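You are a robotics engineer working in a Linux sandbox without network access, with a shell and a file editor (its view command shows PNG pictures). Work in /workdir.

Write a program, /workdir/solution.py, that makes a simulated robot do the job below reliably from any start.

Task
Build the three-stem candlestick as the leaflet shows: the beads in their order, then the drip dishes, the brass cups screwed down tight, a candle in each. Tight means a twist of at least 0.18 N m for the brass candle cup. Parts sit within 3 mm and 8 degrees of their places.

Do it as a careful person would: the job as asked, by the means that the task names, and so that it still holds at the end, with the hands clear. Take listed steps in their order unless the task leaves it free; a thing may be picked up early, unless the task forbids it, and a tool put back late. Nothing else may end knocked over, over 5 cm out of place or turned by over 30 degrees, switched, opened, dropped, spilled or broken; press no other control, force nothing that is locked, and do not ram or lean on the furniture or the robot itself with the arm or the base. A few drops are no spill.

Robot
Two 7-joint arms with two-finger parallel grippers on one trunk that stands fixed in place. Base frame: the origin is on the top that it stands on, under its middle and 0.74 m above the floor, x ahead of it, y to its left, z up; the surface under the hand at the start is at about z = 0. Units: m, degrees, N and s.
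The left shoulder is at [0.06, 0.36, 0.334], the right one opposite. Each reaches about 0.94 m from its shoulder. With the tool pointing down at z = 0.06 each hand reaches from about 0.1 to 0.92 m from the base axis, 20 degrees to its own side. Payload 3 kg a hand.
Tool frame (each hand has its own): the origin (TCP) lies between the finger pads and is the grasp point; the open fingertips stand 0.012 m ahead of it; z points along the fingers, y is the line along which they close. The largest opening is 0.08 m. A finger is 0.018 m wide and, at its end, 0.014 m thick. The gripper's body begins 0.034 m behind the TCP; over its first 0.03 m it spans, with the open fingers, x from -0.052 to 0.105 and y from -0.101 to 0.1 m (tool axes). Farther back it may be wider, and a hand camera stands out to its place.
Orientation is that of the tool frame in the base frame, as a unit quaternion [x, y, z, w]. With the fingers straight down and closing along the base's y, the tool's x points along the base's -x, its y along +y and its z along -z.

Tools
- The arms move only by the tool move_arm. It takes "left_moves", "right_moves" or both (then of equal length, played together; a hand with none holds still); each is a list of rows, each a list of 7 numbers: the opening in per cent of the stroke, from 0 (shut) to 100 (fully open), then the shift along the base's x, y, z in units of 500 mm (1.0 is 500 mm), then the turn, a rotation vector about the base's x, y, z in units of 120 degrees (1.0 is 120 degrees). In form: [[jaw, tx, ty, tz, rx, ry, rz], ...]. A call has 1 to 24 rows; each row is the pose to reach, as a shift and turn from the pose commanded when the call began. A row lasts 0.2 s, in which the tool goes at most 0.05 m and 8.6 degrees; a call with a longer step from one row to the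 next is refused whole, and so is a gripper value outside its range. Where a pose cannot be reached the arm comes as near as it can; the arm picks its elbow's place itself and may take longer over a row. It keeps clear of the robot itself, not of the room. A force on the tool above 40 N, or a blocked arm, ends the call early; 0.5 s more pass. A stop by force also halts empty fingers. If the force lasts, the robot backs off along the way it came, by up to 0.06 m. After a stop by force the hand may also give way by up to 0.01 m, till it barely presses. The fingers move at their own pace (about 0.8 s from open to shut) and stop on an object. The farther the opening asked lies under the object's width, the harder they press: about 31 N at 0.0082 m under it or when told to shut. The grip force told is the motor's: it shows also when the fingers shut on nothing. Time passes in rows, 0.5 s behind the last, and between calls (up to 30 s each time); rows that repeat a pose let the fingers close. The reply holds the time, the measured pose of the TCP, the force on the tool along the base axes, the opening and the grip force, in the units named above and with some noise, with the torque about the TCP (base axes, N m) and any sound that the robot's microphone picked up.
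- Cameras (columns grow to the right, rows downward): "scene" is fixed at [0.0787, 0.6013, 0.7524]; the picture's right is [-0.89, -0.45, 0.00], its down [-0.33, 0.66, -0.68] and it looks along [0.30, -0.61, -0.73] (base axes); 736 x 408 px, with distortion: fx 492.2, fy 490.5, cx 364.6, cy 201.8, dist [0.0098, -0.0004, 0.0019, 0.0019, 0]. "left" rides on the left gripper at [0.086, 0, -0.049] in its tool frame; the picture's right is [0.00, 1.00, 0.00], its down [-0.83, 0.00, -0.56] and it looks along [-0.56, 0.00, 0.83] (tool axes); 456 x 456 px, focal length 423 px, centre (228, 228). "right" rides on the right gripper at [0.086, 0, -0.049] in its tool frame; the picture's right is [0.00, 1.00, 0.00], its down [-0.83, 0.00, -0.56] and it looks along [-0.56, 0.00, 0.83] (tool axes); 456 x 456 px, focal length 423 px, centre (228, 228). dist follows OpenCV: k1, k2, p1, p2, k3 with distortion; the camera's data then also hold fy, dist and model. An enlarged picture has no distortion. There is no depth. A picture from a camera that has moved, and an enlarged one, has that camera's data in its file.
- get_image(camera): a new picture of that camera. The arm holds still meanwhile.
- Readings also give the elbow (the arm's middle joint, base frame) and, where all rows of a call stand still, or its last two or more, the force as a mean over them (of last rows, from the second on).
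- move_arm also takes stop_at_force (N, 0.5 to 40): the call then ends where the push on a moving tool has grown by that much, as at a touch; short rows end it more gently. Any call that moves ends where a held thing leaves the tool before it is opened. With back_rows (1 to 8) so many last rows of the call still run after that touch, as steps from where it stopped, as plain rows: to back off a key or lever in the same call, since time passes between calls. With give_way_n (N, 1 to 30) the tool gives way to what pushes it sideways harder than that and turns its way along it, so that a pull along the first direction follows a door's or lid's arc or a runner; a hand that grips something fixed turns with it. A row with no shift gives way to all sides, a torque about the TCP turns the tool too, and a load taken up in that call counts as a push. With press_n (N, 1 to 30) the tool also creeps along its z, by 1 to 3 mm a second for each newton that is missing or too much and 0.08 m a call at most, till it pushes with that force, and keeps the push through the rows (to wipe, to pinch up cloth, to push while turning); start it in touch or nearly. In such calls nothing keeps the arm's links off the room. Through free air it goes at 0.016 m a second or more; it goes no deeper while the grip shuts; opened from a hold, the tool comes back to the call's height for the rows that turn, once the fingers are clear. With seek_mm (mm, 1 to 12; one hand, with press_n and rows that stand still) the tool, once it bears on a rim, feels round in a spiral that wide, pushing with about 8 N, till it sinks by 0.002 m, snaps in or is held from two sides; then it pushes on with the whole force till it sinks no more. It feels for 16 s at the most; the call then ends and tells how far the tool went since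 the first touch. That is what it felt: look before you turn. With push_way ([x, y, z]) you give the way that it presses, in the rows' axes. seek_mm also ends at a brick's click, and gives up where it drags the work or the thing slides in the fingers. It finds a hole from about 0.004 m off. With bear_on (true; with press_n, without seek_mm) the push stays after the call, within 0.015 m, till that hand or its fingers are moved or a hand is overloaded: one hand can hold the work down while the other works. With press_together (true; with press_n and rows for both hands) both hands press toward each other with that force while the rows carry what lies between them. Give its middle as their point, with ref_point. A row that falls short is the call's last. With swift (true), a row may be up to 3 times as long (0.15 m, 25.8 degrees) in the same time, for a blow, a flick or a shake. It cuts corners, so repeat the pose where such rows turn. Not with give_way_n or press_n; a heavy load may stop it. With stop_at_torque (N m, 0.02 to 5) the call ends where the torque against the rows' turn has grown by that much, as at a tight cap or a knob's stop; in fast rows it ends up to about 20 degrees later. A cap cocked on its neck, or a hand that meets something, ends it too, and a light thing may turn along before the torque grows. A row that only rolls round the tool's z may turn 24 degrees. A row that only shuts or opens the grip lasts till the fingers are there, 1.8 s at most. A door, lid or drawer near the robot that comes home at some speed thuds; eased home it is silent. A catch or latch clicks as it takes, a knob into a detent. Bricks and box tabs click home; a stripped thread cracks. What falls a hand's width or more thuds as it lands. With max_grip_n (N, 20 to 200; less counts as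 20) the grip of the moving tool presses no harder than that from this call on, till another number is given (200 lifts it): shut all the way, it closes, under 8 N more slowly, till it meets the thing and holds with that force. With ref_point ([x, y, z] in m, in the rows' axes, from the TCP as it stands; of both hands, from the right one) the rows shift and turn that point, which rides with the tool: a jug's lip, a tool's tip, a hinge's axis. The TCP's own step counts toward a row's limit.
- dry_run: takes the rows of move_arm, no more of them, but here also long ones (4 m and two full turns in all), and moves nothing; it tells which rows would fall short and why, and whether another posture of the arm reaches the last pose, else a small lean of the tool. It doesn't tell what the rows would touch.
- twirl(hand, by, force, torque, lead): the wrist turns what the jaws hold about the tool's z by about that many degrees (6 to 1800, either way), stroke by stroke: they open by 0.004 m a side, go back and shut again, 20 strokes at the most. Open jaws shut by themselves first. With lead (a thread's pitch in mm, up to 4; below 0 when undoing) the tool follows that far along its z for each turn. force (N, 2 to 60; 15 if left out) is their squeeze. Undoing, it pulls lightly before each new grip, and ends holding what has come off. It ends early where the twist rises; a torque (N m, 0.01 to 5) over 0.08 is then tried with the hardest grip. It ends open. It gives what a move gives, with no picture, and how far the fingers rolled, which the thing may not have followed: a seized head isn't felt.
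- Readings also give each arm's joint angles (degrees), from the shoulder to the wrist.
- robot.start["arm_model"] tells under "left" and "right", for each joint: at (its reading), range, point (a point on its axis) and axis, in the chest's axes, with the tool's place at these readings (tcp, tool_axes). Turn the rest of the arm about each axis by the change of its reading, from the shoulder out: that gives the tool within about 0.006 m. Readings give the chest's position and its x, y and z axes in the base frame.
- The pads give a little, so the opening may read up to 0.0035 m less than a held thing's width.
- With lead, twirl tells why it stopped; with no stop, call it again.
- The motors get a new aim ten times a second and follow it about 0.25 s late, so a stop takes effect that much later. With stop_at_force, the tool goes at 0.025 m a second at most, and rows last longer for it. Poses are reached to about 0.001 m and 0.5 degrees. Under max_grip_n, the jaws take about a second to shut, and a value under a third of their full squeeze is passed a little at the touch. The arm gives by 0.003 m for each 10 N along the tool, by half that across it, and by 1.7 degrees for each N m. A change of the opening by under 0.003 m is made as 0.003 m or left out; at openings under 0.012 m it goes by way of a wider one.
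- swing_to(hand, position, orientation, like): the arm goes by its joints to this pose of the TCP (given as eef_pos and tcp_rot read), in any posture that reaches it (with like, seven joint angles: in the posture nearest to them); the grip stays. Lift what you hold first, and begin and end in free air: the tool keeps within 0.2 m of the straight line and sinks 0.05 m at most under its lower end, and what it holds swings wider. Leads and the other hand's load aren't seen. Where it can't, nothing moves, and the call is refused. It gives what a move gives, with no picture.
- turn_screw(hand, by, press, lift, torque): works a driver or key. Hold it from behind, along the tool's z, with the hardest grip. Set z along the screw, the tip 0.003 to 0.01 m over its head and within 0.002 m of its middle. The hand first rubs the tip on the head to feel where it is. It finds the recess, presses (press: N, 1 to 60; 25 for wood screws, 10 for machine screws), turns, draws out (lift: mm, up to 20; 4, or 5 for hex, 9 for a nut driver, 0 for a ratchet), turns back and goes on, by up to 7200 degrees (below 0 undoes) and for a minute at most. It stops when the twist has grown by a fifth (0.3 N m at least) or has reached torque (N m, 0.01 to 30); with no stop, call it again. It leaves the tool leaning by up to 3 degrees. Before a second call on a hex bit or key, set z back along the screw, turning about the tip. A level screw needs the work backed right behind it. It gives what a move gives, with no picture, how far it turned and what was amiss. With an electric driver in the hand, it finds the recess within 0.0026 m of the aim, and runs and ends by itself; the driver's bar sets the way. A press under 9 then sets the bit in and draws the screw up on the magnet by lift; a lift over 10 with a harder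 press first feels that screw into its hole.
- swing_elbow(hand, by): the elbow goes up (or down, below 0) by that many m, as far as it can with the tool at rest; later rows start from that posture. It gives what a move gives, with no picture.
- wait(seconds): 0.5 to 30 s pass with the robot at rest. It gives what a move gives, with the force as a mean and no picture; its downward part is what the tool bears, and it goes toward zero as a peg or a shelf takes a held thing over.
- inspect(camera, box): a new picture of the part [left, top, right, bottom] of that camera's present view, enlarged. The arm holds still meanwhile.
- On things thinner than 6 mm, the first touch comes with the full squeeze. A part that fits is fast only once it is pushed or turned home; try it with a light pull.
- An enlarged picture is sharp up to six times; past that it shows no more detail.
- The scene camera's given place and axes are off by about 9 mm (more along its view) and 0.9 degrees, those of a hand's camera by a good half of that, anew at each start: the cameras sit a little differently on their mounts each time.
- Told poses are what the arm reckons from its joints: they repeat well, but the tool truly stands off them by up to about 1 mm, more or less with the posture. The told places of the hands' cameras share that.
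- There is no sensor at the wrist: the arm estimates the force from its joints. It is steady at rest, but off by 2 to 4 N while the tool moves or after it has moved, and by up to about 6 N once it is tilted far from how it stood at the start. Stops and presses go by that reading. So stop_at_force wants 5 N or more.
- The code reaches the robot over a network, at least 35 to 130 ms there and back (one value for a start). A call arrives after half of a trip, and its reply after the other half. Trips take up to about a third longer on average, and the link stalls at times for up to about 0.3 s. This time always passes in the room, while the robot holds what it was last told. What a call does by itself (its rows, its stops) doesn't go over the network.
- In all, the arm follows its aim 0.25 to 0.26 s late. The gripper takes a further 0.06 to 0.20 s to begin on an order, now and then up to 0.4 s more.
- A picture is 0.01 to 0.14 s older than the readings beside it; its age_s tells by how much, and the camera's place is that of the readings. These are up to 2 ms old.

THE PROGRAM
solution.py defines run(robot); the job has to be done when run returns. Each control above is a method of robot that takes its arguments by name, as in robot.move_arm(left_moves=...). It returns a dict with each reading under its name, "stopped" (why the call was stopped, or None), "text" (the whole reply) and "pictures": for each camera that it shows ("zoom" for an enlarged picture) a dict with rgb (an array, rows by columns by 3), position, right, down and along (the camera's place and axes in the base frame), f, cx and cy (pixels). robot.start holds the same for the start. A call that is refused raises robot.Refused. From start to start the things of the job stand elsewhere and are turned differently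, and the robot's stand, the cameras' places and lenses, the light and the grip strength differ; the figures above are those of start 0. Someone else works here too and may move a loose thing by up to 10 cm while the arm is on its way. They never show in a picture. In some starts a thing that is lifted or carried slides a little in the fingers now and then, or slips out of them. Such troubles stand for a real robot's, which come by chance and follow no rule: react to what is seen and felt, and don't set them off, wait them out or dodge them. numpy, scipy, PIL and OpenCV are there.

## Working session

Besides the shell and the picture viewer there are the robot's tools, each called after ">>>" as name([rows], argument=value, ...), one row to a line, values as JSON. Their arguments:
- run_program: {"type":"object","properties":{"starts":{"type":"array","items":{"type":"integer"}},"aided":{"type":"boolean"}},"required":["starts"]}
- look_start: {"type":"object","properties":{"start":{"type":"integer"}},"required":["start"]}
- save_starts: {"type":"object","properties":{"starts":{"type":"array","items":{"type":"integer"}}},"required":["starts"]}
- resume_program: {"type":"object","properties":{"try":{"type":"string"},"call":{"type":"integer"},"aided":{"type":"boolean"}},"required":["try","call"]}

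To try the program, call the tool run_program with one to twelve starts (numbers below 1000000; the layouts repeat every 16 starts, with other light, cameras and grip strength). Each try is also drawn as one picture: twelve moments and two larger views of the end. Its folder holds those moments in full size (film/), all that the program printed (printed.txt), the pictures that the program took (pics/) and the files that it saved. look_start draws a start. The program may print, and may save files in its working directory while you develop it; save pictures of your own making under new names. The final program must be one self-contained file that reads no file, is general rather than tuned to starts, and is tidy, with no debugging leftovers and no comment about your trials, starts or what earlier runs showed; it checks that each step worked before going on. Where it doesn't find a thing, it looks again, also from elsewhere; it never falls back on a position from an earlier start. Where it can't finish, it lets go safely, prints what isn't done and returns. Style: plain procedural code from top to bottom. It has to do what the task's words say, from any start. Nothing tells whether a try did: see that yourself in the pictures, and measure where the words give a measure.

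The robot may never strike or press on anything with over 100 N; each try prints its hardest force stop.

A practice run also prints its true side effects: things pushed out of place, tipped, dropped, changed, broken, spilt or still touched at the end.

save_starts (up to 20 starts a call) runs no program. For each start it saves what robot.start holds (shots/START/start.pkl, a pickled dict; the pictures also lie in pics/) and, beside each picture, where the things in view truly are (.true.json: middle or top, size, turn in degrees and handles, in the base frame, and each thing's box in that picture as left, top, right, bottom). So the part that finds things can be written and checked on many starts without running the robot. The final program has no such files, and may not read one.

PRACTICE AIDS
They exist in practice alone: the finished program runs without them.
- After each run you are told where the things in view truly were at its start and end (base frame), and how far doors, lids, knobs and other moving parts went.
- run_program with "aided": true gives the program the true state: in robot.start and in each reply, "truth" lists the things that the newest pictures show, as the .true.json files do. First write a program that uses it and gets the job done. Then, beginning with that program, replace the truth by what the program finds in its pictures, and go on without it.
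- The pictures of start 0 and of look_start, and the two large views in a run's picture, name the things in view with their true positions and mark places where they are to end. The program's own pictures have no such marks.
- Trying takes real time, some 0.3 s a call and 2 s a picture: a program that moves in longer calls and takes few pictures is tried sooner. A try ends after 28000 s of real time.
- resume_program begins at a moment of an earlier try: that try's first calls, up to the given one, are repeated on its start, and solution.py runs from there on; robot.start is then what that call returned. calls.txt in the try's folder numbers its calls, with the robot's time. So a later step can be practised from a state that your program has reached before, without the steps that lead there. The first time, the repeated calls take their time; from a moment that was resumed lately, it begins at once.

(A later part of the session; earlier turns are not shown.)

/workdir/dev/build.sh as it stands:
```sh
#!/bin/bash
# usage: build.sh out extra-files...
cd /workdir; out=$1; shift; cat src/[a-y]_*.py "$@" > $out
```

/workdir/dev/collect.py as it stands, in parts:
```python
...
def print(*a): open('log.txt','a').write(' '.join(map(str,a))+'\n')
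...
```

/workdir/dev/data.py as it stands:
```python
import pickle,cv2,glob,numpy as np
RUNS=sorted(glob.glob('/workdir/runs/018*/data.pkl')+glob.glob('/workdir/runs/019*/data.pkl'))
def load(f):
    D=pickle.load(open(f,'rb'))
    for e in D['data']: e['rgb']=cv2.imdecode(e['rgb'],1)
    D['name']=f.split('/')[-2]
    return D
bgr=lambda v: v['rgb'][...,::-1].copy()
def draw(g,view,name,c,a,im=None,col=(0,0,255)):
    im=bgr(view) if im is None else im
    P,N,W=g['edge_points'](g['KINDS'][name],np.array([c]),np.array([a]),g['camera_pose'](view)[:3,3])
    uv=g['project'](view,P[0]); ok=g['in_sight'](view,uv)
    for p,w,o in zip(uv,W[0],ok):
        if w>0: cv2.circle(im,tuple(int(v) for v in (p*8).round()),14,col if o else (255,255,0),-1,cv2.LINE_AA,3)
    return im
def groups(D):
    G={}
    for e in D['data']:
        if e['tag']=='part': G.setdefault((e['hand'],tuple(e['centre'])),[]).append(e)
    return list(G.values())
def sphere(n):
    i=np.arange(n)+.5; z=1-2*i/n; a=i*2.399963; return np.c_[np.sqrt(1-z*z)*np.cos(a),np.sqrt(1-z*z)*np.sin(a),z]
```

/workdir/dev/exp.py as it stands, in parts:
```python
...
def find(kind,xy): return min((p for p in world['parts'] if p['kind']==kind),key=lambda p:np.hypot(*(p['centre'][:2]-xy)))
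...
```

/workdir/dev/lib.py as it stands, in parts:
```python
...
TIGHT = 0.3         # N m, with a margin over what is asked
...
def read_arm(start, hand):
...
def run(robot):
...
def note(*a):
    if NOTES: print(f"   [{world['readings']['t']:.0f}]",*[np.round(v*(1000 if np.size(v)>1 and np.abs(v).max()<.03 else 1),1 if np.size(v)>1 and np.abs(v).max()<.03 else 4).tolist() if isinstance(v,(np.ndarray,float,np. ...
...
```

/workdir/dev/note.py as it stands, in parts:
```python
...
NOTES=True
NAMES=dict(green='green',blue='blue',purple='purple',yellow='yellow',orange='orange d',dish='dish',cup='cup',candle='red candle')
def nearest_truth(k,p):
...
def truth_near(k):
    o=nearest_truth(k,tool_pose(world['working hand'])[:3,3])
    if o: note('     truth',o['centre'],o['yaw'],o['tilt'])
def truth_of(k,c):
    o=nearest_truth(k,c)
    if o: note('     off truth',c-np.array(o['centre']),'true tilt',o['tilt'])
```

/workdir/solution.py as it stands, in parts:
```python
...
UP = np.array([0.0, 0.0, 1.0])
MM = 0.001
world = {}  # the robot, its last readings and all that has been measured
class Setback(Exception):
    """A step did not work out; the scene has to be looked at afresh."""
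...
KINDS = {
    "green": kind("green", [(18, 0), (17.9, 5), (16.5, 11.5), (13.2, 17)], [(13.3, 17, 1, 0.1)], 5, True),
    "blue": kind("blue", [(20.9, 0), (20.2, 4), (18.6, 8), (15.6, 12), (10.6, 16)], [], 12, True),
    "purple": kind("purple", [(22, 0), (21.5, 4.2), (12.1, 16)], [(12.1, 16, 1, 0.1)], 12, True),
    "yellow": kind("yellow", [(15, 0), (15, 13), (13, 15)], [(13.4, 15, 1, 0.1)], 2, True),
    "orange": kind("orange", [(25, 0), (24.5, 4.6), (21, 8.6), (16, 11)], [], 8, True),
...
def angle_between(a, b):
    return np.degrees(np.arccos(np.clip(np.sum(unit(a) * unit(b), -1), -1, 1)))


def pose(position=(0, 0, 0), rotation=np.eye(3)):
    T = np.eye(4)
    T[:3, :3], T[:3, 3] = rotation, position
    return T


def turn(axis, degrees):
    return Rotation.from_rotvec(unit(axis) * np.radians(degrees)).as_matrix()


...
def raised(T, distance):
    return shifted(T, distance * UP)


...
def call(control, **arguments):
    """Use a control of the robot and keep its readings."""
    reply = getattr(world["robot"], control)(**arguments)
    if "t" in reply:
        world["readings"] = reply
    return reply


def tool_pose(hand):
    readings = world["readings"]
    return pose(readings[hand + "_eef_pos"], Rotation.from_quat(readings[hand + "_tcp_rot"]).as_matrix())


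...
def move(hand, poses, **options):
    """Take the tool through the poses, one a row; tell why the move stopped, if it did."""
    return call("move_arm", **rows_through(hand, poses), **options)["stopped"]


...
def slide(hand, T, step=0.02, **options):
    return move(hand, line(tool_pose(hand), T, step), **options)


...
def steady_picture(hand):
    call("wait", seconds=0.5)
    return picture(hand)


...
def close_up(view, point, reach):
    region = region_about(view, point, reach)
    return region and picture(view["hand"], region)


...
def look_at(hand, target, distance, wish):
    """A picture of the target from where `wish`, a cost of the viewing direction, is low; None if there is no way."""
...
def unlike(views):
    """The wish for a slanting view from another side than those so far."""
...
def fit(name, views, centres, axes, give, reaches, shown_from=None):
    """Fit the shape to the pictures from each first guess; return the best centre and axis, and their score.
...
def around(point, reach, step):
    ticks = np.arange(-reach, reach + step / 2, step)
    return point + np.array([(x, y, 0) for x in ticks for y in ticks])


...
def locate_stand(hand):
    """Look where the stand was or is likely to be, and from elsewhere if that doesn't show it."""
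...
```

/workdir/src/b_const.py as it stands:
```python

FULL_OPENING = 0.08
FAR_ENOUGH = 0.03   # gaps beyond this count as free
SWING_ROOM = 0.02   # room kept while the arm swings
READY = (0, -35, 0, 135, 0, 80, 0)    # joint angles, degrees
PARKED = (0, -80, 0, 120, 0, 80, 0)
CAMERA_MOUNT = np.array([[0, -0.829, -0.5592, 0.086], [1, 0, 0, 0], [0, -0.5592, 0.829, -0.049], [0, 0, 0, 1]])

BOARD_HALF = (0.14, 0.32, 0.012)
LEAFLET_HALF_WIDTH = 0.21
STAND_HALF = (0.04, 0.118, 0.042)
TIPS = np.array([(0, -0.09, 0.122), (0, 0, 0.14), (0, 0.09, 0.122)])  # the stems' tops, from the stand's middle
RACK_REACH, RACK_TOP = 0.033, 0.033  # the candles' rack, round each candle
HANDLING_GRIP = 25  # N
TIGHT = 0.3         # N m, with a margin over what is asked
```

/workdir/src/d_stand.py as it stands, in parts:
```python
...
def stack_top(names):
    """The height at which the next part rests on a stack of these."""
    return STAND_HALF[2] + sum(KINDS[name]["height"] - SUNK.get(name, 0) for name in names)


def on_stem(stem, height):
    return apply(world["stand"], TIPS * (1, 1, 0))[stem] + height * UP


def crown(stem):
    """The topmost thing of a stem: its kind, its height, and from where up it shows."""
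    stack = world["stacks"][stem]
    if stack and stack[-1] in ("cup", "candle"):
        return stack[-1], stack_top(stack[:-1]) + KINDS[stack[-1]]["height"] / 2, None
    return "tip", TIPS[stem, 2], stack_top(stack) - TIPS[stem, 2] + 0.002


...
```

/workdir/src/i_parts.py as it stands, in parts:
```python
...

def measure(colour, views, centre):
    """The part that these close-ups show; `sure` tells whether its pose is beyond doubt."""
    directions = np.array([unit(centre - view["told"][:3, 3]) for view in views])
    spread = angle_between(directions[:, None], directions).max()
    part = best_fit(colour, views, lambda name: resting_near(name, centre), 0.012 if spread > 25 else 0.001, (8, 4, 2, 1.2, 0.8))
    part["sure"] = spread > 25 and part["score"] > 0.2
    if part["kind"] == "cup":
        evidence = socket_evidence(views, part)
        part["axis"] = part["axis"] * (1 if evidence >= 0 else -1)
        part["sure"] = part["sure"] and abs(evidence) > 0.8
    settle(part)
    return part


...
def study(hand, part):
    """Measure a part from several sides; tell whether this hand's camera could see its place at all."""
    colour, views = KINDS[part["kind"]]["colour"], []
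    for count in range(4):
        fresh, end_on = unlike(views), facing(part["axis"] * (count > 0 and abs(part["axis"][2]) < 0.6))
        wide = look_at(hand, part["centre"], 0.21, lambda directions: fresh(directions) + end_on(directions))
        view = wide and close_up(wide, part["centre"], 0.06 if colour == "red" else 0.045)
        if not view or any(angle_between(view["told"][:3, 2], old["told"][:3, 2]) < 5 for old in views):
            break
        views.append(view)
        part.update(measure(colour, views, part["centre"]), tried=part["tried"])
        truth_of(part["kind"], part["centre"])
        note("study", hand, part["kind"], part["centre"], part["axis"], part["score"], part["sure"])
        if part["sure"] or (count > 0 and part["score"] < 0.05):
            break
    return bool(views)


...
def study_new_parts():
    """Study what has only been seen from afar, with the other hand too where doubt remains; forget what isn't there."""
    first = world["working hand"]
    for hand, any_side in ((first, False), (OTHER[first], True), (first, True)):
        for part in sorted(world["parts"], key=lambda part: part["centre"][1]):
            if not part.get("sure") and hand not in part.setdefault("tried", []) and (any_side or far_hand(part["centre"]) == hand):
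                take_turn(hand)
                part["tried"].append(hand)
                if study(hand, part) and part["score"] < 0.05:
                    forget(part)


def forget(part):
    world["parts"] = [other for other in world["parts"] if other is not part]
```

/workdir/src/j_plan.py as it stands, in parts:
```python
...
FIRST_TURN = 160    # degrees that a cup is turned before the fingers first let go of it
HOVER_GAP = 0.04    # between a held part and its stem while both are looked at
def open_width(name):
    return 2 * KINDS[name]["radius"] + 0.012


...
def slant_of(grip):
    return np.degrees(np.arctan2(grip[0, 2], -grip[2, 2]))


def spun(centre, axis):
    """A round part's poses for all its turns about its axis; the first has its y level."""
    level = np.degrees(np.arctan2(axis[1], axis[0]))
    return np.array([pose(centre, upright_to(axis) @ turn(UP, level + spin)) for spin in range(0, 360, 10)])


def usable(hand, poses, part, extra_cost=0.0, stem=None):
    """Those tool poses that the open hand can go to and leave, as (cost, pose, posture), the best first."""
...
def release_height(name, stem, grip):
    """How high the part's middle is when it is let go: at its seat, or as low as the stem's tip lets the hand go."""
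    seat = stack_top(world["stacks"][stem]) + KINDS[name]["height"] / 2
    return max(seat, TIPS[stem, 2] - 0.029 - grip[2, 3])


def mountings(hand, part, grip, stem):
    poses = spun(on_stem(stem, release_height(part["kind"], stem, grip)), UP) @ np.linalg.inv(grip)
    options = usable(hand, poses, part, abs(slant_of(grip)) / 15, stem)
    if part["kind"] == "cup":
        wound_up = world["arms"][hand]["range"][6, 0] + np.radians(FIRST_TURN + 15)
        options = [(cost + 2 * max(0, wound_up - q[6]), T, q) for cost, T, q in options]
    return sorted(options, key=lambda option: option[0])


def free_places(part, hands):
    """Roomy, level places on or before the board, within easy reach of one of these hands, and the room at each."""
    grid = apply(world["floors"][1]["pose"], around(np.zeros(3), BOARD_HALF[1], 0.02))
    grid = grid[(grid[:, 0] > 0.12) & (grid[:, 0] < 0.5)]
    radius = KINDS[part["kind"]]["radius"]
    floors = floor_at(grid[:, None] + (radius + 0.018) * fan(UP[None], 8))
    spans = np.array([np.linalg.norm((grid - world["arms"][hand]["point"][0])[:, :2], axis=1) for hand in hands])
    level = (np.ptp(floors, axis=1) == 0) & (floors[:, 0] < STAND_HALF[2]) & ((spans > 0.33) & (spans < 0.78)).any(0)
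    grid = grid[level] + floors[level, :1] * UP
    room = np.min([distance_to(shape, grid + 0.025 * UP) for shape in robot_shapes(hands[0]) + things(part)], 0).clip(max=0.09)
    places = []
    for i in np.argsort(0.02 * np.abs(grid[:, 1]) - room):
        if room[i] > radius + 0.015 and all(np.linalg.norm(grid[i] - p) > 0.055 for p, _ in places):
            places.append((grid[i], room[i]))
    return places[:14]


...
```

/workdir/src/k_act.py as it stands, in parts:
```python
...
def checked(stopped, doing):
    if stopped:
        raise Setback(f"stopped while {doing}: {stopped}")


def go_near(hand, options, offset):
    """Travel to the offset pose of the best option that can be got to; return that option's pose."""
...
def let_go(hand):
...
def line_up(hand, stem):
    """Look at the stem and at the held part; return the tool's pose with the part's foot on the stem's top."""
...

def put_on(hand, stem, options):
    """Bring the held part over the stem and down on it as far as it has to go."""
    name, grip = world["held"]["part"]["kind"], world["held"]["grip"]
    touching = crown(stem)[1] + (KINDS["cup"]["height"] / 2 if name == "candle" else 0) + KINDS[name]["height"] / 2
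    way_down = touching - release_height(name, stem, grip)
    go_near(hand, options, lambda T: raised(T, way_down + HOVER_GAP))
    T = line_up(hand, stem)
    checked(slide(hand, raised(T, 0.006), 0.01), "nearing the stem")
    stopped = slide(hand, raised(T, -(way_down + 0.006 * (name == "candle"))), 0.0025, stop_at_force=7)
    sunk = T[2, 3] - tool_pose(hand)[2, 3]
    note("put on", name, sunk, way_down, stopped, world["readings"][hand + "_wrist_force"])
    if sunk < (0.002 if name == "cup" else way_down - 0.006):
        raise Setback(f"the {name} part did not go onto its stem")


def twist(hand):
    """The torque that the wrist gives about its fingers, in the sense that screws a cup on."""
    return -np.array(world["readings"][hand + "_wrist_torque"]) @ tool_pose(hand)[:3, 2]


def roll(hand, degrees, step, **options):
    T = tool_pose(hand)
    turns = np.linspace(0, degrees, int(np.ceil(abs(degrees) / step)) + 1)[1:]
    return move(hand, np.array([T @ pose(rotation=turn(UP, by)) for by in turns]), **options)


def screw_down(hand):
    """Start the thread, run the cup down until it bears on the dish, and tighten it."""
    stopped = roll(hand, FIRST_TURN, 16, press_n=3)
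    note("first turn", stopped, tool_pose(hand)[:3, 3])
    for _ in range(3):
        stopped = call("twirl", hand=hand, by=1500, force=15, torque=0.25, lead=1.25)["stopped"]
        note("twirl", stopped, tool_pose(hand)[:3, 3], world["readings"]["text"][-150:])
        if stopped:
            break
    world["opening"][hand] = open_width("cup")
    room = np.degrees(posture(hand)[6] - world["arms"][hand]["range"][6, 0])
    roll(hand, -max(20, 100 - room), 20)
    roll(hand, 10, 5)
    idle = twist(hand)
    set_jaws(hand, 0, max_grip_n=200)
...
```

```bash
cd /workdir
python3 - <<'EOF'
import pickle,numpy as np,sys
sys.path.insert(0,'dev')
import subprocess; subprocess.run('dev/build.sh dev/lib.py dev/note.py',shell=True)
import lib
s=pickle.load(open('shots/0/start.pkl','rb'))
for h in ('left','right'):
    a=lib.read_arm(s,h); print(np.degrees(a['range']).round(), a['axis'][6]@a['tool'][:3,2])
EOF
cat dev/t9.py; cat dev/t13.py; grep -n -E "in hand" runs/020_start1/printed.txt | head -100
```

```text
[[-164.  164.]
 [ -99.   99.]
 [-164.  164.]
 [   6.  174.]
 [-164.  164.]
 [ -33.  179.]
 [-209.  119.]] -0.9999999999930194
[[-164.  164.]
 [ -99.   99.]
 [-164.  164.]
 [   6.  174.]
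 [-164.  164.]
 [ -33.  179.]
 [-209.  119.]] 0.9999999999999912
# offline planning test on studied parts
from data import *
import time,sys
exec(open('dev/lib.py').read()); NOTES=False
np.set_printoptions(precision=2,suppress=True,linewidth=200)
cal=pickle.load(open('dev/cal.pkl','rb')); F=pickle.load(open('dev/fits.pkl','rb'))
S=pickle.load(open('shots/0/start.pkl','rb'))
world.update({'readings':dict(S),'arms':{h:read_arm(S,h) for h in HANDS},'working hand':'left','floors':[box(pose((0,0,-.5)),(3,3,.5))],'rack':[]})
for h in HANDS: world['readings'][h+'_joint angles']=PARKED
for f in RUNS:
    D=load(f); b=D['base']; world['mount error']=cal[D['name']]; world['stand']=pose(b); world['stacks']=[[],[],[]]
    measure_room([e for e in D['data'] if e['tag']=='survey' and e['hand']=='left'])
    P=world['parts']=[dict(kind=o['kind'],centre=o['c'],axis=o['a'] if o['tilt'] else UP,sure=True) for o in F if o['run']==D['name']]
    for p in P:
        if p['kind']=='cup' and p['centre'][0]<.05: p.update(centre=np.array([.044,.248,.014]),axis=np.array([0,1.,0]),sure=False)
    for p in P: settle(p)
    world['rack']=[cylinder(p['centre']*(1,1,0),UP,RACK_REACH,RACK_TOP) for p in P if p['kind']=='candle']
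    print(D['name'],b); line=''
    for name,stem in JOB:
        C=sorted([p for p in world['parts'] if p['kind']==name],key=lambda p:np.linalg.norm(p['centre']-on_stem(stem,0)))
        if C:
            p=C[0]
            for k in range(4):
                t=time.time(); pl=plan_for(p,stem); t=time.time()-t
                if pl is None: print('   NO PLAN',name,p['centre'],p['axis']); break
                world['working hand']=pl['hand']
                if 'stem' in pl: line+=f" {name[:3]}:{pl['hand'][0]}{round(slant_of(pl['grip'])) or ''}/{pl['cost']:.1f}"; break
                g=pl['goals'][0][1]@pl['grip']
                print('  ',name,p['centre'],p['axis'],pl['hand'],round(slant_of(pl['grip'])),round(pl['cost'],1),'pick',round(pl['picks'][0][0],1),'->',g[:3,3],g[:3,2],round(t,1),'s')
                p.update(centre=g[:3,3],axis=g[:3,2],sure=True)
                if g[2,2]>.9: p.update(axis=UP,centre=g[:3,3]*(1,1,0)+UP*(floor_at(g[:3,3])+KINDS[name]['height']/2))
            forget(p)
        world['stacks'][stem].append(name)
    print('  ',line)
import pickle,sys,numpy as np,cv2
exec(open('dev/lib.py').read()); NOTES=False
np.set_printoptions(precision=1,suppress=True,linewidth=200)
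def loadall(f):
    L=[];h=open(f,'rb')
    while True:
        try: L.append(pickle.load(h))
        except EOFError: return L
ims=[]
for e in loadall(sys.argv[1]):
    v=e['view']; v['rgb']=cv2.imdecode(v['rgb'],1); T=v['tool']; v['told'][:3,3]=(T@CAMERA_MOUNT)[:3,3]; world['mount error']=e['mount']
    name=e['held']['part']['kind']; was=T@e['held']['grip']
    shifts = np.array([(x, 0, z) for x in (-0.006, 0, 0.006) for z in (-0.004, 0, 0.005, 0.01)]) @ T[:3, :3].T
    turning = 0.3 if name in ("cup", "candle", "dish") else 0.03
    c,a,s=fit(name,[v],was[:3,3]+shifts,was[:3,2],(.01,.01,.01,turning),(4,2,1),-1)
    print(v['hand'][0],name.ljust(7),int(e['t']),'fit',(c-was[:3,3])@T[:3,:3]*1000,'err',(c-e['truth']['centre'])@T[:3,:3]*1000,'tilt %.1f'%angle_between(a,UP),e['truth']['tilt'],'%.2f'%s)
    im=v['rgb'][...,::-1].copy()
    P,N,W=edge_points(KINDS[name],c[None],a[None],camera_pose(v)[:3,3])
    for p,w,o in zip(project(v,P[0]),W[0],in_sight(v,P[0])):
        if w>0: cv2.circle(im,tuple(int(x) for x in (p*8).round()),10,(0,0,255) if o else (255,255,0),-1,cv2.LINE_AA,3)
    if not e['ref']: ims.append(cv2.putText(im[120:],str(int(e['t'])),(5,20),0,.7,(255,255,255),2))
ims=ims[::max(1,len(ims)//15)][:20]
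while len(ims)%4: ims.append(ims[0]*0)
cv2.imwrite('view/a.png',np.vstack([np.hstack(ims[i:i+4]) for i in range(0,len(ims),4)]))
140:   [282] in hand green [0.9, 0.0, -1.5] -0.063 0.3601
141:   [282]      truth in hand [2.3, 0.1, -0.4] tilt 0 expected 0.162
142:   [288] in hand green [0.8, -0.0, -1.7] -0.0405 0.4594
143:   [288]      truth in hand [2.2, -0.0, -0.4] tilt 0 expected 0.1147
152:   [310] in hand green [2.0, 0.0, -1.9] -0.2182 0.405
153:   [310]      truth in hand [2.0, -0.3, 0.1] tilt 0 expected 0.2562
154:   [316] in hand green [1.2, 0.0, -1.3] -0.1038 0.4011
155:   [316]      truth in hand [1.8, 0.2, -0.4] tilt 0 expected 0.0
164:   [339] in hand purple [0.9, -0.0, -0.4] -0.0872 0.4448
165:   [339]      truth in hand [2.0, -0.5, 0.3] tilt 0 expected 0.1146
166:   [346] in hand purple [0.1, 0.0, -0.1] -0.0595 0.3943
167:   [346]      truth in hand [2.1, -0.2, 0.2] tilt 0 expected 0.3623
176:   [372] in hand blue [3.3, 0.0, -4.1] 0.0159 0.308
177:   [372]      truth in hand [-0.5, 0.1, -0.3] tilt 0 expected 0.2562
178:   [380] in hand blue [-1.2, -0.0, -1.9] 0.0229 0.3024
179:   [380]      truth in hand [-0.1, 0.2, -0.7] tilt 0 expected 0.1621
183:   [393] in hand blue [-0.5, 0.0, -2.1] 0.0138 0.3761
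184:   [393]      truth in hand [-0.9, -0.2, -0.3] tilt 2 expected 0.2293
228:   [455] in hand blue [1.3, -0.0, -2.1] 0.0119 0.3449
229:   [455]      truth in hand [1.3, -0.1, 0.2] tilt 0 expected 0.1146
230:   [461] in hand blue [-0.6, 0.0, -0.5] 0.0022 0.3027
231:   [461]      truth in hand [1.3, -0.4, 0.2] tilt 0 expected 0.1145
240:   [483] in hand blue [1.7, -0.0, -1.3] 0.0038 0.3361
241:   [483]      truth in hand [0.8, -0.2, 0.3] tilt 0 expected 0.1146
281:   [551] in hand blue [0.4, 0.0, 0.4] -0.0399 0.3279
282:   [551]      truth in hand [1.4, 0.2, 0.2] tilt 0 expected 0.4582
283:   [560] in hand blue [2.0, 0.0, -1.1] 0.0231 0.195
284:   [560]      truth in hand [0.2, 0.1, 0.1] tilt 4 expected 0.162
288:   [571] in hand blue [-0.4, 0.0, -0.6] 0.002 0.136
289:   [571]      truth in hand [-0.2, 0.0, -0.7] tilt 4 expected 0.1146
350:   [725] in hand blue [0.8, 0.0, -1.6] 0.0175 0.3509
351:   [725]      truth in hand [2.1, -0.7, -0.3] tilt 0 expected 0.3623
352:   [733] in hand blue [0.8, 0.0, -1.9] 0.023 0.3423
353:   [733]      truth in hand [1.6, 0.0, -0.6] tilt 0 expected 0.2562
362:   [756] in hand yellow [1.1, 0.0, -1.4] 0.1159 0.5478
363:   [756]      truth in hand [-0.0, -0.1, -0.4] tilt 0 expected 0.2561
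364:   [763] in hand yellow [-1.3, 0.0, -1.5] 0.0391 0.5218
365:   [763]      truth in hand [-0.4, -0.2, -0.1] tilt 1 expected 0.2562
369:   [774] in hand yellow [-0.1, 0.0, -2.4] -0.0737 0.5319
370:   [774]      truth in hand [-0.4, -0.6, -0.9] tilt 0 expected 0.2292
417:   [853] in hand yellow [1.4, 0.0, -1.4] 0.1717 0.6663
418:   [853]      truth in hand [2.3, 0.4, -0.6] tilt 0 expected 0.0
419:   [860] in hand yellow [0.7, 0.0, -1.4] 0.1093 0.6233
420:   [860]      truth in hand [2.3, -0.1, -0.2] tilt 0 expected 0.162
429:   [884] in hand orange [0.2, 0.0, -1.5] 0.1043 0.6163
430:   [884]      truth in hand [0.3, 0.2, -0.2] tilt 0 expected 0.2563
431:   [891] in hand orange [-0.9, -0.0, -1.0] 0.0179 0.6191
432:   [891]      truth in hand [0.1, 0.3, -0.2] tilt 0 expected 0.3436
436:   [902] in hand orange [-0.5, -0.0, -0.7] 0.036 0.6235
437:   [902]      truth in hand [0.3, 0.1, 0.3] tilt 0 expected 0.1146
476:   [966] in hand orange [0.7, -0.0, -1.2] 0.1013 0.6147
477:   [966]      truth in hand [0.8, -0.6, -0.3] tilt 0 expected 0.162
478:   [972] in hand orange [-0.2, 0.0, -1.5] 0.046 0.6161
479:   [972]      truth in hand [0.8, 0.4, -0.6] tilt 0 expected 0.162
488:   [997] in hand dish [0.9, 0.0, -1.1] 0.2431 0.8816
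489:   [997]      truth in hand [1.0, 0.3, -0.7] tilt 0 expected 0.4723
490:   [1005] in hand dish [-1.2, -0.0, -0.5] -0.1373 0.8565
491:   [1005]      truth in hand [0.7, 0.4, -0.9] tilt 0 expected 0.2563
500:   [1025] in hand dish [-0.5, -0.0, -0.0] -0.2346 0.7928
501:   [1025]      truth in hand [0.3, 0.1, 0.2] tilt 0 expected 0.162
502:   [1030] in hand dish [-1.2, 0.0, 0.4] -0.551 0.7756
503:   [1030]      truth in hand [0.8, -0.2, 0.0] tilt 0 expected 0.2563
512:   [1050] in hand dish [-0.8, 0.0, 0.2] -0.0917 0.6644
513:   [1050]      truth in hand [1.2, -0.0, 0.1] tilt 0 expected 0.3624
514:   [1056] in hand dish [-0.8, 0.0, -0.4] -0.2807 0.6945
515:   [1056]      truth in hand [1.0, -0.2, -0.3] tilt 0 expected 0.2562
524:   [1079] in hand cup [0.4, 0.0, -1.4] 0.5834 1.0256
525:   [1079]      truth in hand [-0.6, 0.0, -0.8] tilt 90 expected 89.8314
526:   [1094] in hand cup [0.8, -0.0, 2.2] -3.4608 1.1514
527:   [1094]      truth in hand [-0.5, 0.1, 1.3] tilt 8 expected 3.7472
540:   [1132] in hand cup [-0.1, 0.0, -0.7] -0.3489 0.5286
541:   [1132]      truth in hand [-0.4, -0.2, -0.1] tilt 0 expected 0.2563
542:   [1138] in hand cup [-0.3, 0.0, -1.0] -0.2397 0.578
543:   [1138]      truth in hand [-0.1, 0.2, -0.5] tilt 0 expected 0.1146
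547:   [1150] in hand cup [-0.2, 0.0, -0.3] 0.0599 0.5064
548:   [1150]      truth in hand [-0.7, 0.3, -0.3] tilt 0 expected 0.3622
582:   [1206] in hand cup [-0.3, 0.0, 0.2] 0.8792 0.5234
583:   [1206]      truth in hand [-0.5, -0.2, -0.1] tilt 0 expected 0.0
584:   [1214] in hand cup [-0.2, -0.0, -0.9] -0.5506 0.5896
585:   [1214]      truth in hand [-0.8, 0.2, -0.3] tilt 0 expected 0.1146
617:   [1351] in hand cup [0.2, 0.0, 0.8] 2.2599 0.343
618:   [1351]      truth in hand [0.5, -0.1, 0.1] tilt 90 expected 90.0178
619:   [1362] in hand cup [-2.9, -0.0, 3.6] 0.7157 0.3728
620:   [1362]      truth in hand [0.2, 0.4, -0.6] tilt 2 expected 2.084
633:   [1400] in hand cup [-1.3, 0.0, 0.6] 1.3942 0.5979
634:   [1400]      truth in hand [1.5, -0.1, 0.1] tilt 0 expected 0.0
635:   [1407] in hand cup [2.2, 0.0, -0.5] 0.5734 0.5852
636:   [1407]      truth in hand [2.0, 0.2, 0.2] tilt 0 expected 0.0
640:   [1417] in hand cup [1.5, 0.0, 0.3] 1.1586 0.6084
641:   [1417]      truth in hand [1.4, 0.0, 0.7] tilt 0 expected 0.2562
680:   [1483] in hand cup [-3.0, -0.0, -0.5] -2.0443 0.4387
681:   [1483]      truth in hand [-0.6, 0.6, -0.8] tilt 0 expected 0.1621
682:   [1490] in hand cup [-1.9, -0.0, -0.2] 0.2767 0.4546
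683:   [1490]      truth in hand [-1.1, 0.6, -0.6] tilt 0 expected 0.2561
```

```bash
cd /workdir && python3 - <<'EOF'
import re
p='src/j_plan.py'; s=open(p).read()
old=s[s.index('def mountings('):s.index('def free_places(')]
new='''def roll_room(hand, q):
    """How many degrees the wrist can roll from that posture in the sense that screws a cup on."""
    arm = world["arms"][hand]
    return np.degrees(np.max((arm["range"][6] - q[6]) * np.sign(arm["axis"][6] @ arm["tool"][:3, 2])))


def mountings(hand, part, grip, stem):
    poses = spun(on_stem(stem, release_height(part["kind"], stem, grip)), UP) @ np.linalg.inv(grip)
    options = usable(hand, poses, part, abs(slant_of(grip)) / 15, stem)
    if part["kind"] == "cup":
        options = [(cost + max(0, FIRST_TURN + 15 - roll_room(hand, q)) / 30, T, q) for cost, T, q in options]
    return sorted(options, key=lambda option: option[0])


'''
s=s.replace(old,new)
s=s.replace('''    seat = stack_top(world["stacks"][stem]) + KINDS[name]["height"] / 2
    return max(seat, TIPS[stem, 2] - 0.029 - grip[2, 3])''','''    return max(seat(name, stem)[2], TIPS[stem, 2] - 0.029 - grip[2, 3])''')
open(p,'w').write(s)

p='src/d_stand.py'; s=open(p).read()
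s=s.replace('''def crown(stem):''','''def seat(name, stem):
    """Where the middle of that part comes to be when it is the next on the stem."""
    return on_stem(stem, stack_top(world["stacks"][stem]) + KINDS[name]["height"] / 2)


def crown(stem):''')
open(p,'w').write(s)

p='src/b_const.py'; s=open(p).read()
s=s.replace('TIGHT = 0.3 ','TIGHT = 0.25')
open(p,'w').write(s)

p='src/k_act.py'; s=open(p).read()
i=s.index('def put_on(')
s=s[:i]+'''def put_on(hand, stem, options):
    """Bring the held part over the stem and down on it as far as it has to go."""
    name, grip = world["held"]["part"]["kind"], world["held"]["grip"]
    touching = crown(stem)[1] + (KINDS["cup"]["height"] / 2 if name == "candle" else 0) + KINDS[name]["height"] / 2
    way_down = touching - release_height(name, stem, grip)
    go_near(hand, options, lambda T: raised(T, way_down + HOVER_GAP))
    for _ in range(2):
        T = line_up(hand, stem)
        checked(slide(hand, raised(T, 0.006), 0.01), "nearing the stem")
        stopped = slide(hand, raised(T, -(way_down + 0.006 * (name == "candle"))), 0.0025, stop_at_force=7)
        sunk = T[2, 3] - tool_pose(hand)[2, 3]
        note("put on", name, sunk, way_down, stopped, world["readings"][hand + "_wrist_force"])
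        truth_near(name)
        if sunk > (0.002 if name == "cup" else 0.009):
            return
        checked(slide(hand, raised(T, HOVER_GAP), 0.01), "lifting a part")
    raise Setback(f"the {name} part did not go onto its stem")


def roll(hand, degrees, step, **options):
    T = tool_pose(hand)
    turns = np.linspace(0, degrees, int(np.ceil(abs(degrees) / step)) + 1)[1:]
    return move(hand, np.array([T @ pose(rotation=turn(UP, by)) for by in turns]), **options)


def screw_down(hand):
    """Run the cup down until it bears on the dish and the twist has risen to TIGHT."""
    for _ in range(4):
        stopped = call("twirl", hand=hand, by=1500, force=15, torque=TIGHT, lead=PITCH / MM)["stopped"]
        world["opening"][hand] = open_width("cup")
        note("twirl", tool_pose(hand)[:3, 3], world["readings"]["text"][world["readings"]["text"].find("fingers rolled"):])
        truth_near("cup"); truth_near("base")
        if stopped:
            break
    if "rose to the torque asked" not in (stopped or ""):
        raise Setback(f"the cup did not get tight: {stopped}")


def rise_on_stem(hand, name, stem):
    """How far above its seat a part of that kind stands upright on the stem; None if it doesn't."""
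    place, views = seat(name, stem), []
    guesses = np.concatenate([around(place + rise * UP, 0.004, 0.004) for rise in (0, 0.006, 0.012)])
    for count in range(5):
        wide = look_at(hand, place, 0.21, unlike(views)) if count else steady_picture(hand)
        view = wide and close_up(wide, place, 0.06 if name == "candle" else 0.045)
        views += [view] if view else []
        if view and len(views) > 1:
            centre, axis, score = fit(name, views[-2:], guesses, UP, (0.008, 0.008, 0.02, 0.1), (4, 2, 1.2, 0.8))
            note("seated", name, centre - place, angle_between(axis, UP), score)
            truth_of(name, centre)
            if score > 0.15 and np.linalg.norm((centre - place)[:2]) < 0.008 and angle_between(axis, UP) < 7:
                return centre[2] - place[2]
    return None


def mount(hand, stem, options):
    part = world["held"]["part"]
    put_on(hand, stem, options)
    if part["kind"] == "cup":
        checked(roll(hand, FIRST_TURN, 16, press_n=3), "starting the thread")
        note("first turn", tool_pose(hand)[:3, 3])
        screw_down(hand)
    let_go(hand)
    rise = rise_on_stem(hand, part["kind"], stem)
    if rise is None or abs(rise) > 0.003:
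        note("NOT SEATED?", rise)
    forget(part)
    world["stacks"][stem].append(part["kind"])
    if part["kind"] == "cup":
        locate_stand(hand)
'''
open(p,'w').write(s)
p='src/b_const.py'; s=open(p).read()
s=s.replace('HANDLING_GRIP = 25','PITCH = 0.00125     # of the stems\' thread\nHANDLING_GRIP = 25')
open(p,'w').write(s)
p='src/i_parts.py'; s=open(p).read()
s=s.replace('''if study(hand, part) and part["score"] < 0.05:''','''if study(hand, part) and part["score"] < least_score(part):''')
s=s.replace('''if part["sure"] or (count > 0 and part["score"] < 0.05):''','''if part["sure"] or (count > 0 and part["score"] < least_score(part)):''')
s=s.replace('''part["sure"] = spread > 25 and part["score"] > 0.2''','''part["sure"] = spread > 25 and part["score"] > least_score(part) + 0.15''')
s=s.replace('''def measure(colour''','''def least_score(part):
    """Under this score a fit is taken for a chance likeness; many things look somewhat like a white dish."""
    return 0.25 if part["kind"] == "dish" else 0.05


def measure(colour''')
open(p,'w').write(s)
p='dev/note.py'; s=open(p).read()
s=s.replace("candle='red candle')","candle='red candle',base='base')")
open(p,'w').write(s)
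EOF
dev/build.sh solution.py dev/note.py; python3 -c "import ast;ast.parse(open('/workdir/solution.py').read())"
```

```text
(no output)
```

>>> run_program(starts=[1,0], aided=true)

```text
start 1: the program ran to its end; ended at 1476 s after 978 calls; force stops 0; side effects: none; picture: runs/025_start1/film.png
truly, at the start (base frame, m): green barrel bead middle [0.438, 0.246, 0.029], turned 26.0 degrees; blue round bead middle [0.483, -0.094, 0.028], turned -102.0 degrees; drip dish middle [0.222, 0.067, 0.02], turned -174.0 degrees; purple spindle bead middle [0.392, 0.132, 0.028], turned -95.0 degrees; yellow drum bead middle [0.352, -0.355, 0.027], turned 81.0 degrees; orange disc bead middle [0.375, 0.22, 0.023], turned -90.0 degrees; drip dish middle [0.27, -0.05, 0.02], turned -90.0 degrees; green barrel bead middle [0.376, -0.243, 0.029], turned 7.0 degrees; blue round bead middle [0.485, 0.054, 0.028], turned -79.0 degrees; drip dish middle [0.217, -0.157, 0.02], turned 162.0 degrees; red candle middle [0.28, -0.225, 0.053], turned -90.0 degrees; red candle middle [0.28, -0.275, 0.053], turned -90.0 degrees; red candle middle [0.28, -0.325, 0.053], turned -90.0 degrees; brass candle cup middle [0.171, 0.13, 0.014], turned 68.0 degrees; brass candle cup middle [0.281, 0.195, 0.026], turned -138.0 degrees; brass candle cup middle [0.23, 0.202, 0.026], turned 178.0 degrees
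truly, at the end (base frame, m): green barrel bead middle [0.384, 0.038, 0.059], turned 25.0 degrees; drip dish middle [0.384, 0.038, 0.116], turned -114.0 degrees; purple spindle bead middle [0.384, -0.052, 0.058], turned -115.0 degrees; yellow drum bead middle [0.384, -0.052, 0.089], turned 161.0 degrees; orange disc bead middle [0.384, -0.052, 0.115], turned -81.0 degrees; drip dish middle [0.384, -0.141, 0.116], turned 179.0 degrees; green barrel bead middle [0.383, -0.142, 0.059], turned 26.0 degrees; blue round bead middle [0.385, 0.038, 0.092], turned 160.0 degrees; drip dish middle [0.384, -0.052, 0.134], turned -178.0 degrees; red candle middle [0.384, -0.142, 0.169], turned -109.0 degrees; red candle middle [0.385, 0.038, 0.169], turned -102.0 degrees; red candle middle [0.385, -0.051, 0.187], turned -50.0 degrees; brass candle cup middle [0.384, -0.141, 0.131], turned 111.0 degrees; brass candle cup middle [0.385, 0.039, 0.131], turned 19.0 degrees; brass candle cup middle [0.384, -0.051, 0.149], turned -141.0 degrees
in hand candle [-0.5, 0.0, -0.3] -7.4247 0.3058
   [1382]      truth in hand [0.3, -0.1, -0.0] tilt 0 expected 0.3995
   [1389] in hand candle [0.5, 0.0, -0.0] -2.284 0.4441
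   [1389]      truth in hand [0.7, -0.0, -0.2] tilt 0 expected 0.1033
   [1389] crown 0 cup [-1.4, -0.0, 0.0] 0.4457
   [1394] put on candle 0.0202 0.018 stopped in row 12 (right hand): the force on the tool changed by as much as was asked; the commanded pose now lies on the row's line, as far along as the tool got [-0.1, -3.0, 1.0]
   [1394]      truth [0.383, -0.142, 0.169] -109.0 1
   [1403] seated candle [-1.9, -0.8, -2.2] 1.2414 0.4308
   [1403]      off truth [-1.1, -0.1, -0.2] true tilt 0
   [1403] plan candle [0.2805, -0.2753, 0.053] [0.0, 0.0, 1.0] right 20.0 2.4967 2
   [1414] last look candle [-0.4, 0.4, 0.0] 0.2637 0.5081
   [1414]      off truth [0.1, 0.0, 0.0] true tilt 0
   [1419] grip 0.0191 [0.3, 0.6, -0.1]
   [1419] in hand candle [-0.3, 0.0, -1.2] -7.1104 0.3376
   [1419]      truth in hand [0.2, -0.6, -0.8] tilt 1 expected 0.3133
   [1426] in hand candle [0.8, 0.0, -0.9] -1.8859 0.4364
   [1426]      truth in hand [0.4, -0.4, -0.1] tilt 0 expected 0.5089
   [1426] crown 2 cup [-0.8, -0.2, 0.0] 0.4216
   [1431] put on candle 0.02 0.018 stopped in row 12 (right hand): the force on the tool changed by as much as was asked; the commanded pose now lies on the row's line, as far along as the tool got [-1.5, -4.0, 3.1]
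   [1431]      truth [0.385, 0.038, 0.169] -102.0 0
   [1440] seated candle [-1.5, -0.6, -2.2] 0.8867 0.4663
   [1440]      off truth [-0.9, 0.1, -0.2] true tilt 0
   [1440] plan candle [0.2805, -0.3255, 0.053] [0.0, 0.0, 1.0] right 40.0 3.257 1
   [1450] last look candle [-0.4, 0.7, 0.0] 0.3221 0.5392
   [1450]      off truth [0.1, 0.2, 0.0] true tilt 0
   [1455] grip 0.0191 [-0.2, 0.4, -0.3]
   [1455] in hand candle [1.6, 0.0, -1.7] -3.6767 0.2281
   [1455]      truth in hand [0.3, -0.5, 0.4] tilt 1 expected 0.2809
   [1462] in hand candle [3.8, -0.0, -2.4] -3.4739 0.2181
   [1462]      truth in hand [0.5, -0.3, 0.4] tilt 0 expected 0.2609
   [1462] crown 1 cup [-0.4, 1.1, 0.0] 0.3509
   [1467] put on candle 0.02 0.018 stopped in row 12 (right hand): the force on the tool changed by as much as was asked; the commanded pose now lies on the row's line, as far along as the tool got [-1.1, -3.6, 4.0]
   [1467]      truth [0.385, -0.051, 0.187] -50.0 1
   [1474] seated candle [-0.5, 0.3, -1.7] 0.5639 0.5048
   [1474]      off truth [-0.2, 0.0, 0.3] true tilt 0

start 0: the program ran to its end; ended at 1655 s after 1005 calls; force stops 0; side effects: candle cup is still touched; picture: runs/025_start0/film.png
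truly, at the start (base frame, m): green barrel bead middle [0.434, 0.318, 0.029], turned -92.0 degrees; blue round bead middle [0.467, 0.07, 0.028], turned 14.0 degrees; drip dish middle [0.275, 0.049, 0.02], turned 88.0 degrees; purple spindle bead middle [0.361, 0.172, 0.028], turned 43.0 degrees; yellow drum bead middle [0.367, -0.29, 0.027], turned -1.0 degrees; orange disc bead middle [0.368, 0.26, 0.023], turned -157.0 degrees; drip dish middle [0.196, 0.159, 0.012], turned -102.0 degrees; green barrel bead middle [0.472, -0.106, 0.029], turned -157.0 degrees; blue round bead middle [0.489, 0.162, 0.028], turned 164.0 degrees; drip dish middle [0.246, -0.119, 0.02], turned -80.0 degrees; red candle middle [0.28, -0.175, 0.053], turned -90.0 degrees; red candle middle [0.28, -0.225, 0.053], turned -90.0 degrees; red candle middle [0.28, -0.275, 0.053], turned -90.0 degrees; brass candle cup middle [0.293, 0.155, 0.026], turned 0.0 degrees; brass candle cup middle [0.278, 0.204, 0.026], turned -4.0 degrees; brass candle cup middle [0.189, 0.288, 0.014], turned 58.0 degrees
truly, at the end (base frame, m): green barrel bead middle [0.387, 0.089, 0.059], turned -124.0 degrees; blue round bead middle [0.38, -0.091, 0.092], turned 102.0 degrees; drip dish middle [0.386, 0.089, 0.116], turned 46.0 degrees; purple spindle bead middle [0.383, -0.001, 0.058], turned 41.0 degrees; yellow drum bead middle [0.383, -0.001, 0.089], turned 38.0 degrees; orange disc bead middle [0.383, 0.0, 0.115], turned -169.0 degrees; drip dish middle [0.383, 0.0, 0.134], turned 164.0 degrees; green barrel bead middle [0.38, -0.09, 0.059], turned 121.0 degrees; blue round bead middle [0.387, 0.089, 0.092], turned 29.0 degrees; drip dish middle [0.38, -0.091, 0.116], turned 68.0 degrees; red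 candle middle [0.28, -0.175, 0.053], turned -90.0 degrees; red candle middle [0.28, -0.225, 0.053], turned -90.0 degrees; red candle middle [0.28, -0.275, 0.053], turned -90.0 degrees; brass candle cup middle [0.384, -0.099, 0.179], turned 81.0 degrees; brass candle cup middle [0.381, -0.09, 0.131], turned -85.0 degrees; brass candle cup middle [0.189, 0.288, 0.014], turned 58.0 degrees
0.9764, 0.1658, -0.1384] -0.321
   [1549] candidate dish [0.1787, 0.0831, 0.027] [0.7756, 0.5368, -0.332] -0.3453
   [1549] candidate dish [0.3924, -0.0644, 0.0691] [0.4834, -0.872, -0.0764] -0.1282
   [1549] candidate dish [0.336, -0.3358, 0.0269] [0.0957, -0.9798, -0.1756] -0.3154
   [1549] candidate dish [0.1999, -0.002, 0.0184] [-0.9565, 0.02, -0.2912] -0.2929
   [1549] candidate dish [0.5255, -0.0271, 0.0247] [0.907, 0.0049, 0.4211] -0.1216
   [1549] candidate dish [0.27, -0.6973, 0.0183] [0.0095, -0.8467, 0.532] -0.1483
   [1549] candidate dish [0.3005, -0.3532, 0.027] [-0.7125, -0.6971, 0.0799] -0.3274
   [1549] candidate dish [0.3946, -0.3662, 0.027] [0.8921, -0.4294, -0.1406] -0.317
   [1549] candidate dish [0.3891, -0.6967, 0.0247] [-0.0042, -0.9019, 0.4319] 0.0303
   [1549] candidate dish [-0.0301, -0.5211, 0.0183] [-0.7908, -0.0025, 0.612] -0.108
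   [1578] end 0.8367 0.04479999840259552 0.6266999840736389
   [1578]      off truth [-0.4, 0.7, 0.0] true tilt 0
   [1578] study right cup [0.2466, 0.1177, 0.029] [0.0, 0.0, 1.0] 0.5754 False
   [1583] end 0.8277 0.041999999433755875 0.6132000088691711
   [1583] end 0.8284 0.0430000014603138 0.3801000118255615
   [1583]      off truth [-0.9, 0.4, 0.0] true tilt 0
   [1583] study right cup [0.2461, 0.1174, 0.029] [0.0, 0.0, 1.0] 0.5686 True
   [1599]      off truth [-0.2955, 0.6296, -0.0879] true tilt 0
   [1599] study left dish [0.0905, 0.7186, 0.0281] [-0.0317, 0.9771, -0.2102] -0.0926 False
   [1604]      off truth [-0.2966, 0.6287, -0.0956] true tilt 0
   [1604] study left dish [0.0894, 0.7177, 0.0204] [0.0029, 0.9594, -0.2822] -0.1679 False
   [1618]      off truth [0.005, -0.6111, -0.0905] true tilt 0
   [1618] study right dish [0.385, -0.7021, 0.0255] [0.0047, -0.9378, 0.3472] -0.0139 False
   [1628]      off truth [0.0063, -0.6113, -0.0905] true tilt 0
   [1628] study right dish [0.3863, -0.7023, 0.0255] [0.0056, -0.9375, 0.348] 0.0148 False
   [1628] plan cup [0.2461, 0.1174, 0.029] [0.0, 0.0, 1.0] right 0.0 2.0539 0
   [1642] last look cup [-0.1, 0.4, 0.0] 0.2908 0.6885
   [1642]      off truth [-1.0, 0.8, 0.0] true tilt 0
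   [1648] grip 0.0277 [-0.0, -0.1, -0.4]
   [1648] in hand cup [-2.3, 0.0, 2.1] 1.9273 0.5111
   [1648]      truth in hand [1.0, 0.1, 0.4] tilt 0 expected 0.1146
   [1654] in hand cup [1.2, 0.0, -1.0] -0.5002 0.3992
   [1654]      truth in hand [0.2, 0.5, -0.2] tilt 0 expected 0.2563
   [1654] crown 0 tip [-12.6, 1.0, 0.0] 0.0686
cup on stem 0: the stem is not where it was
```

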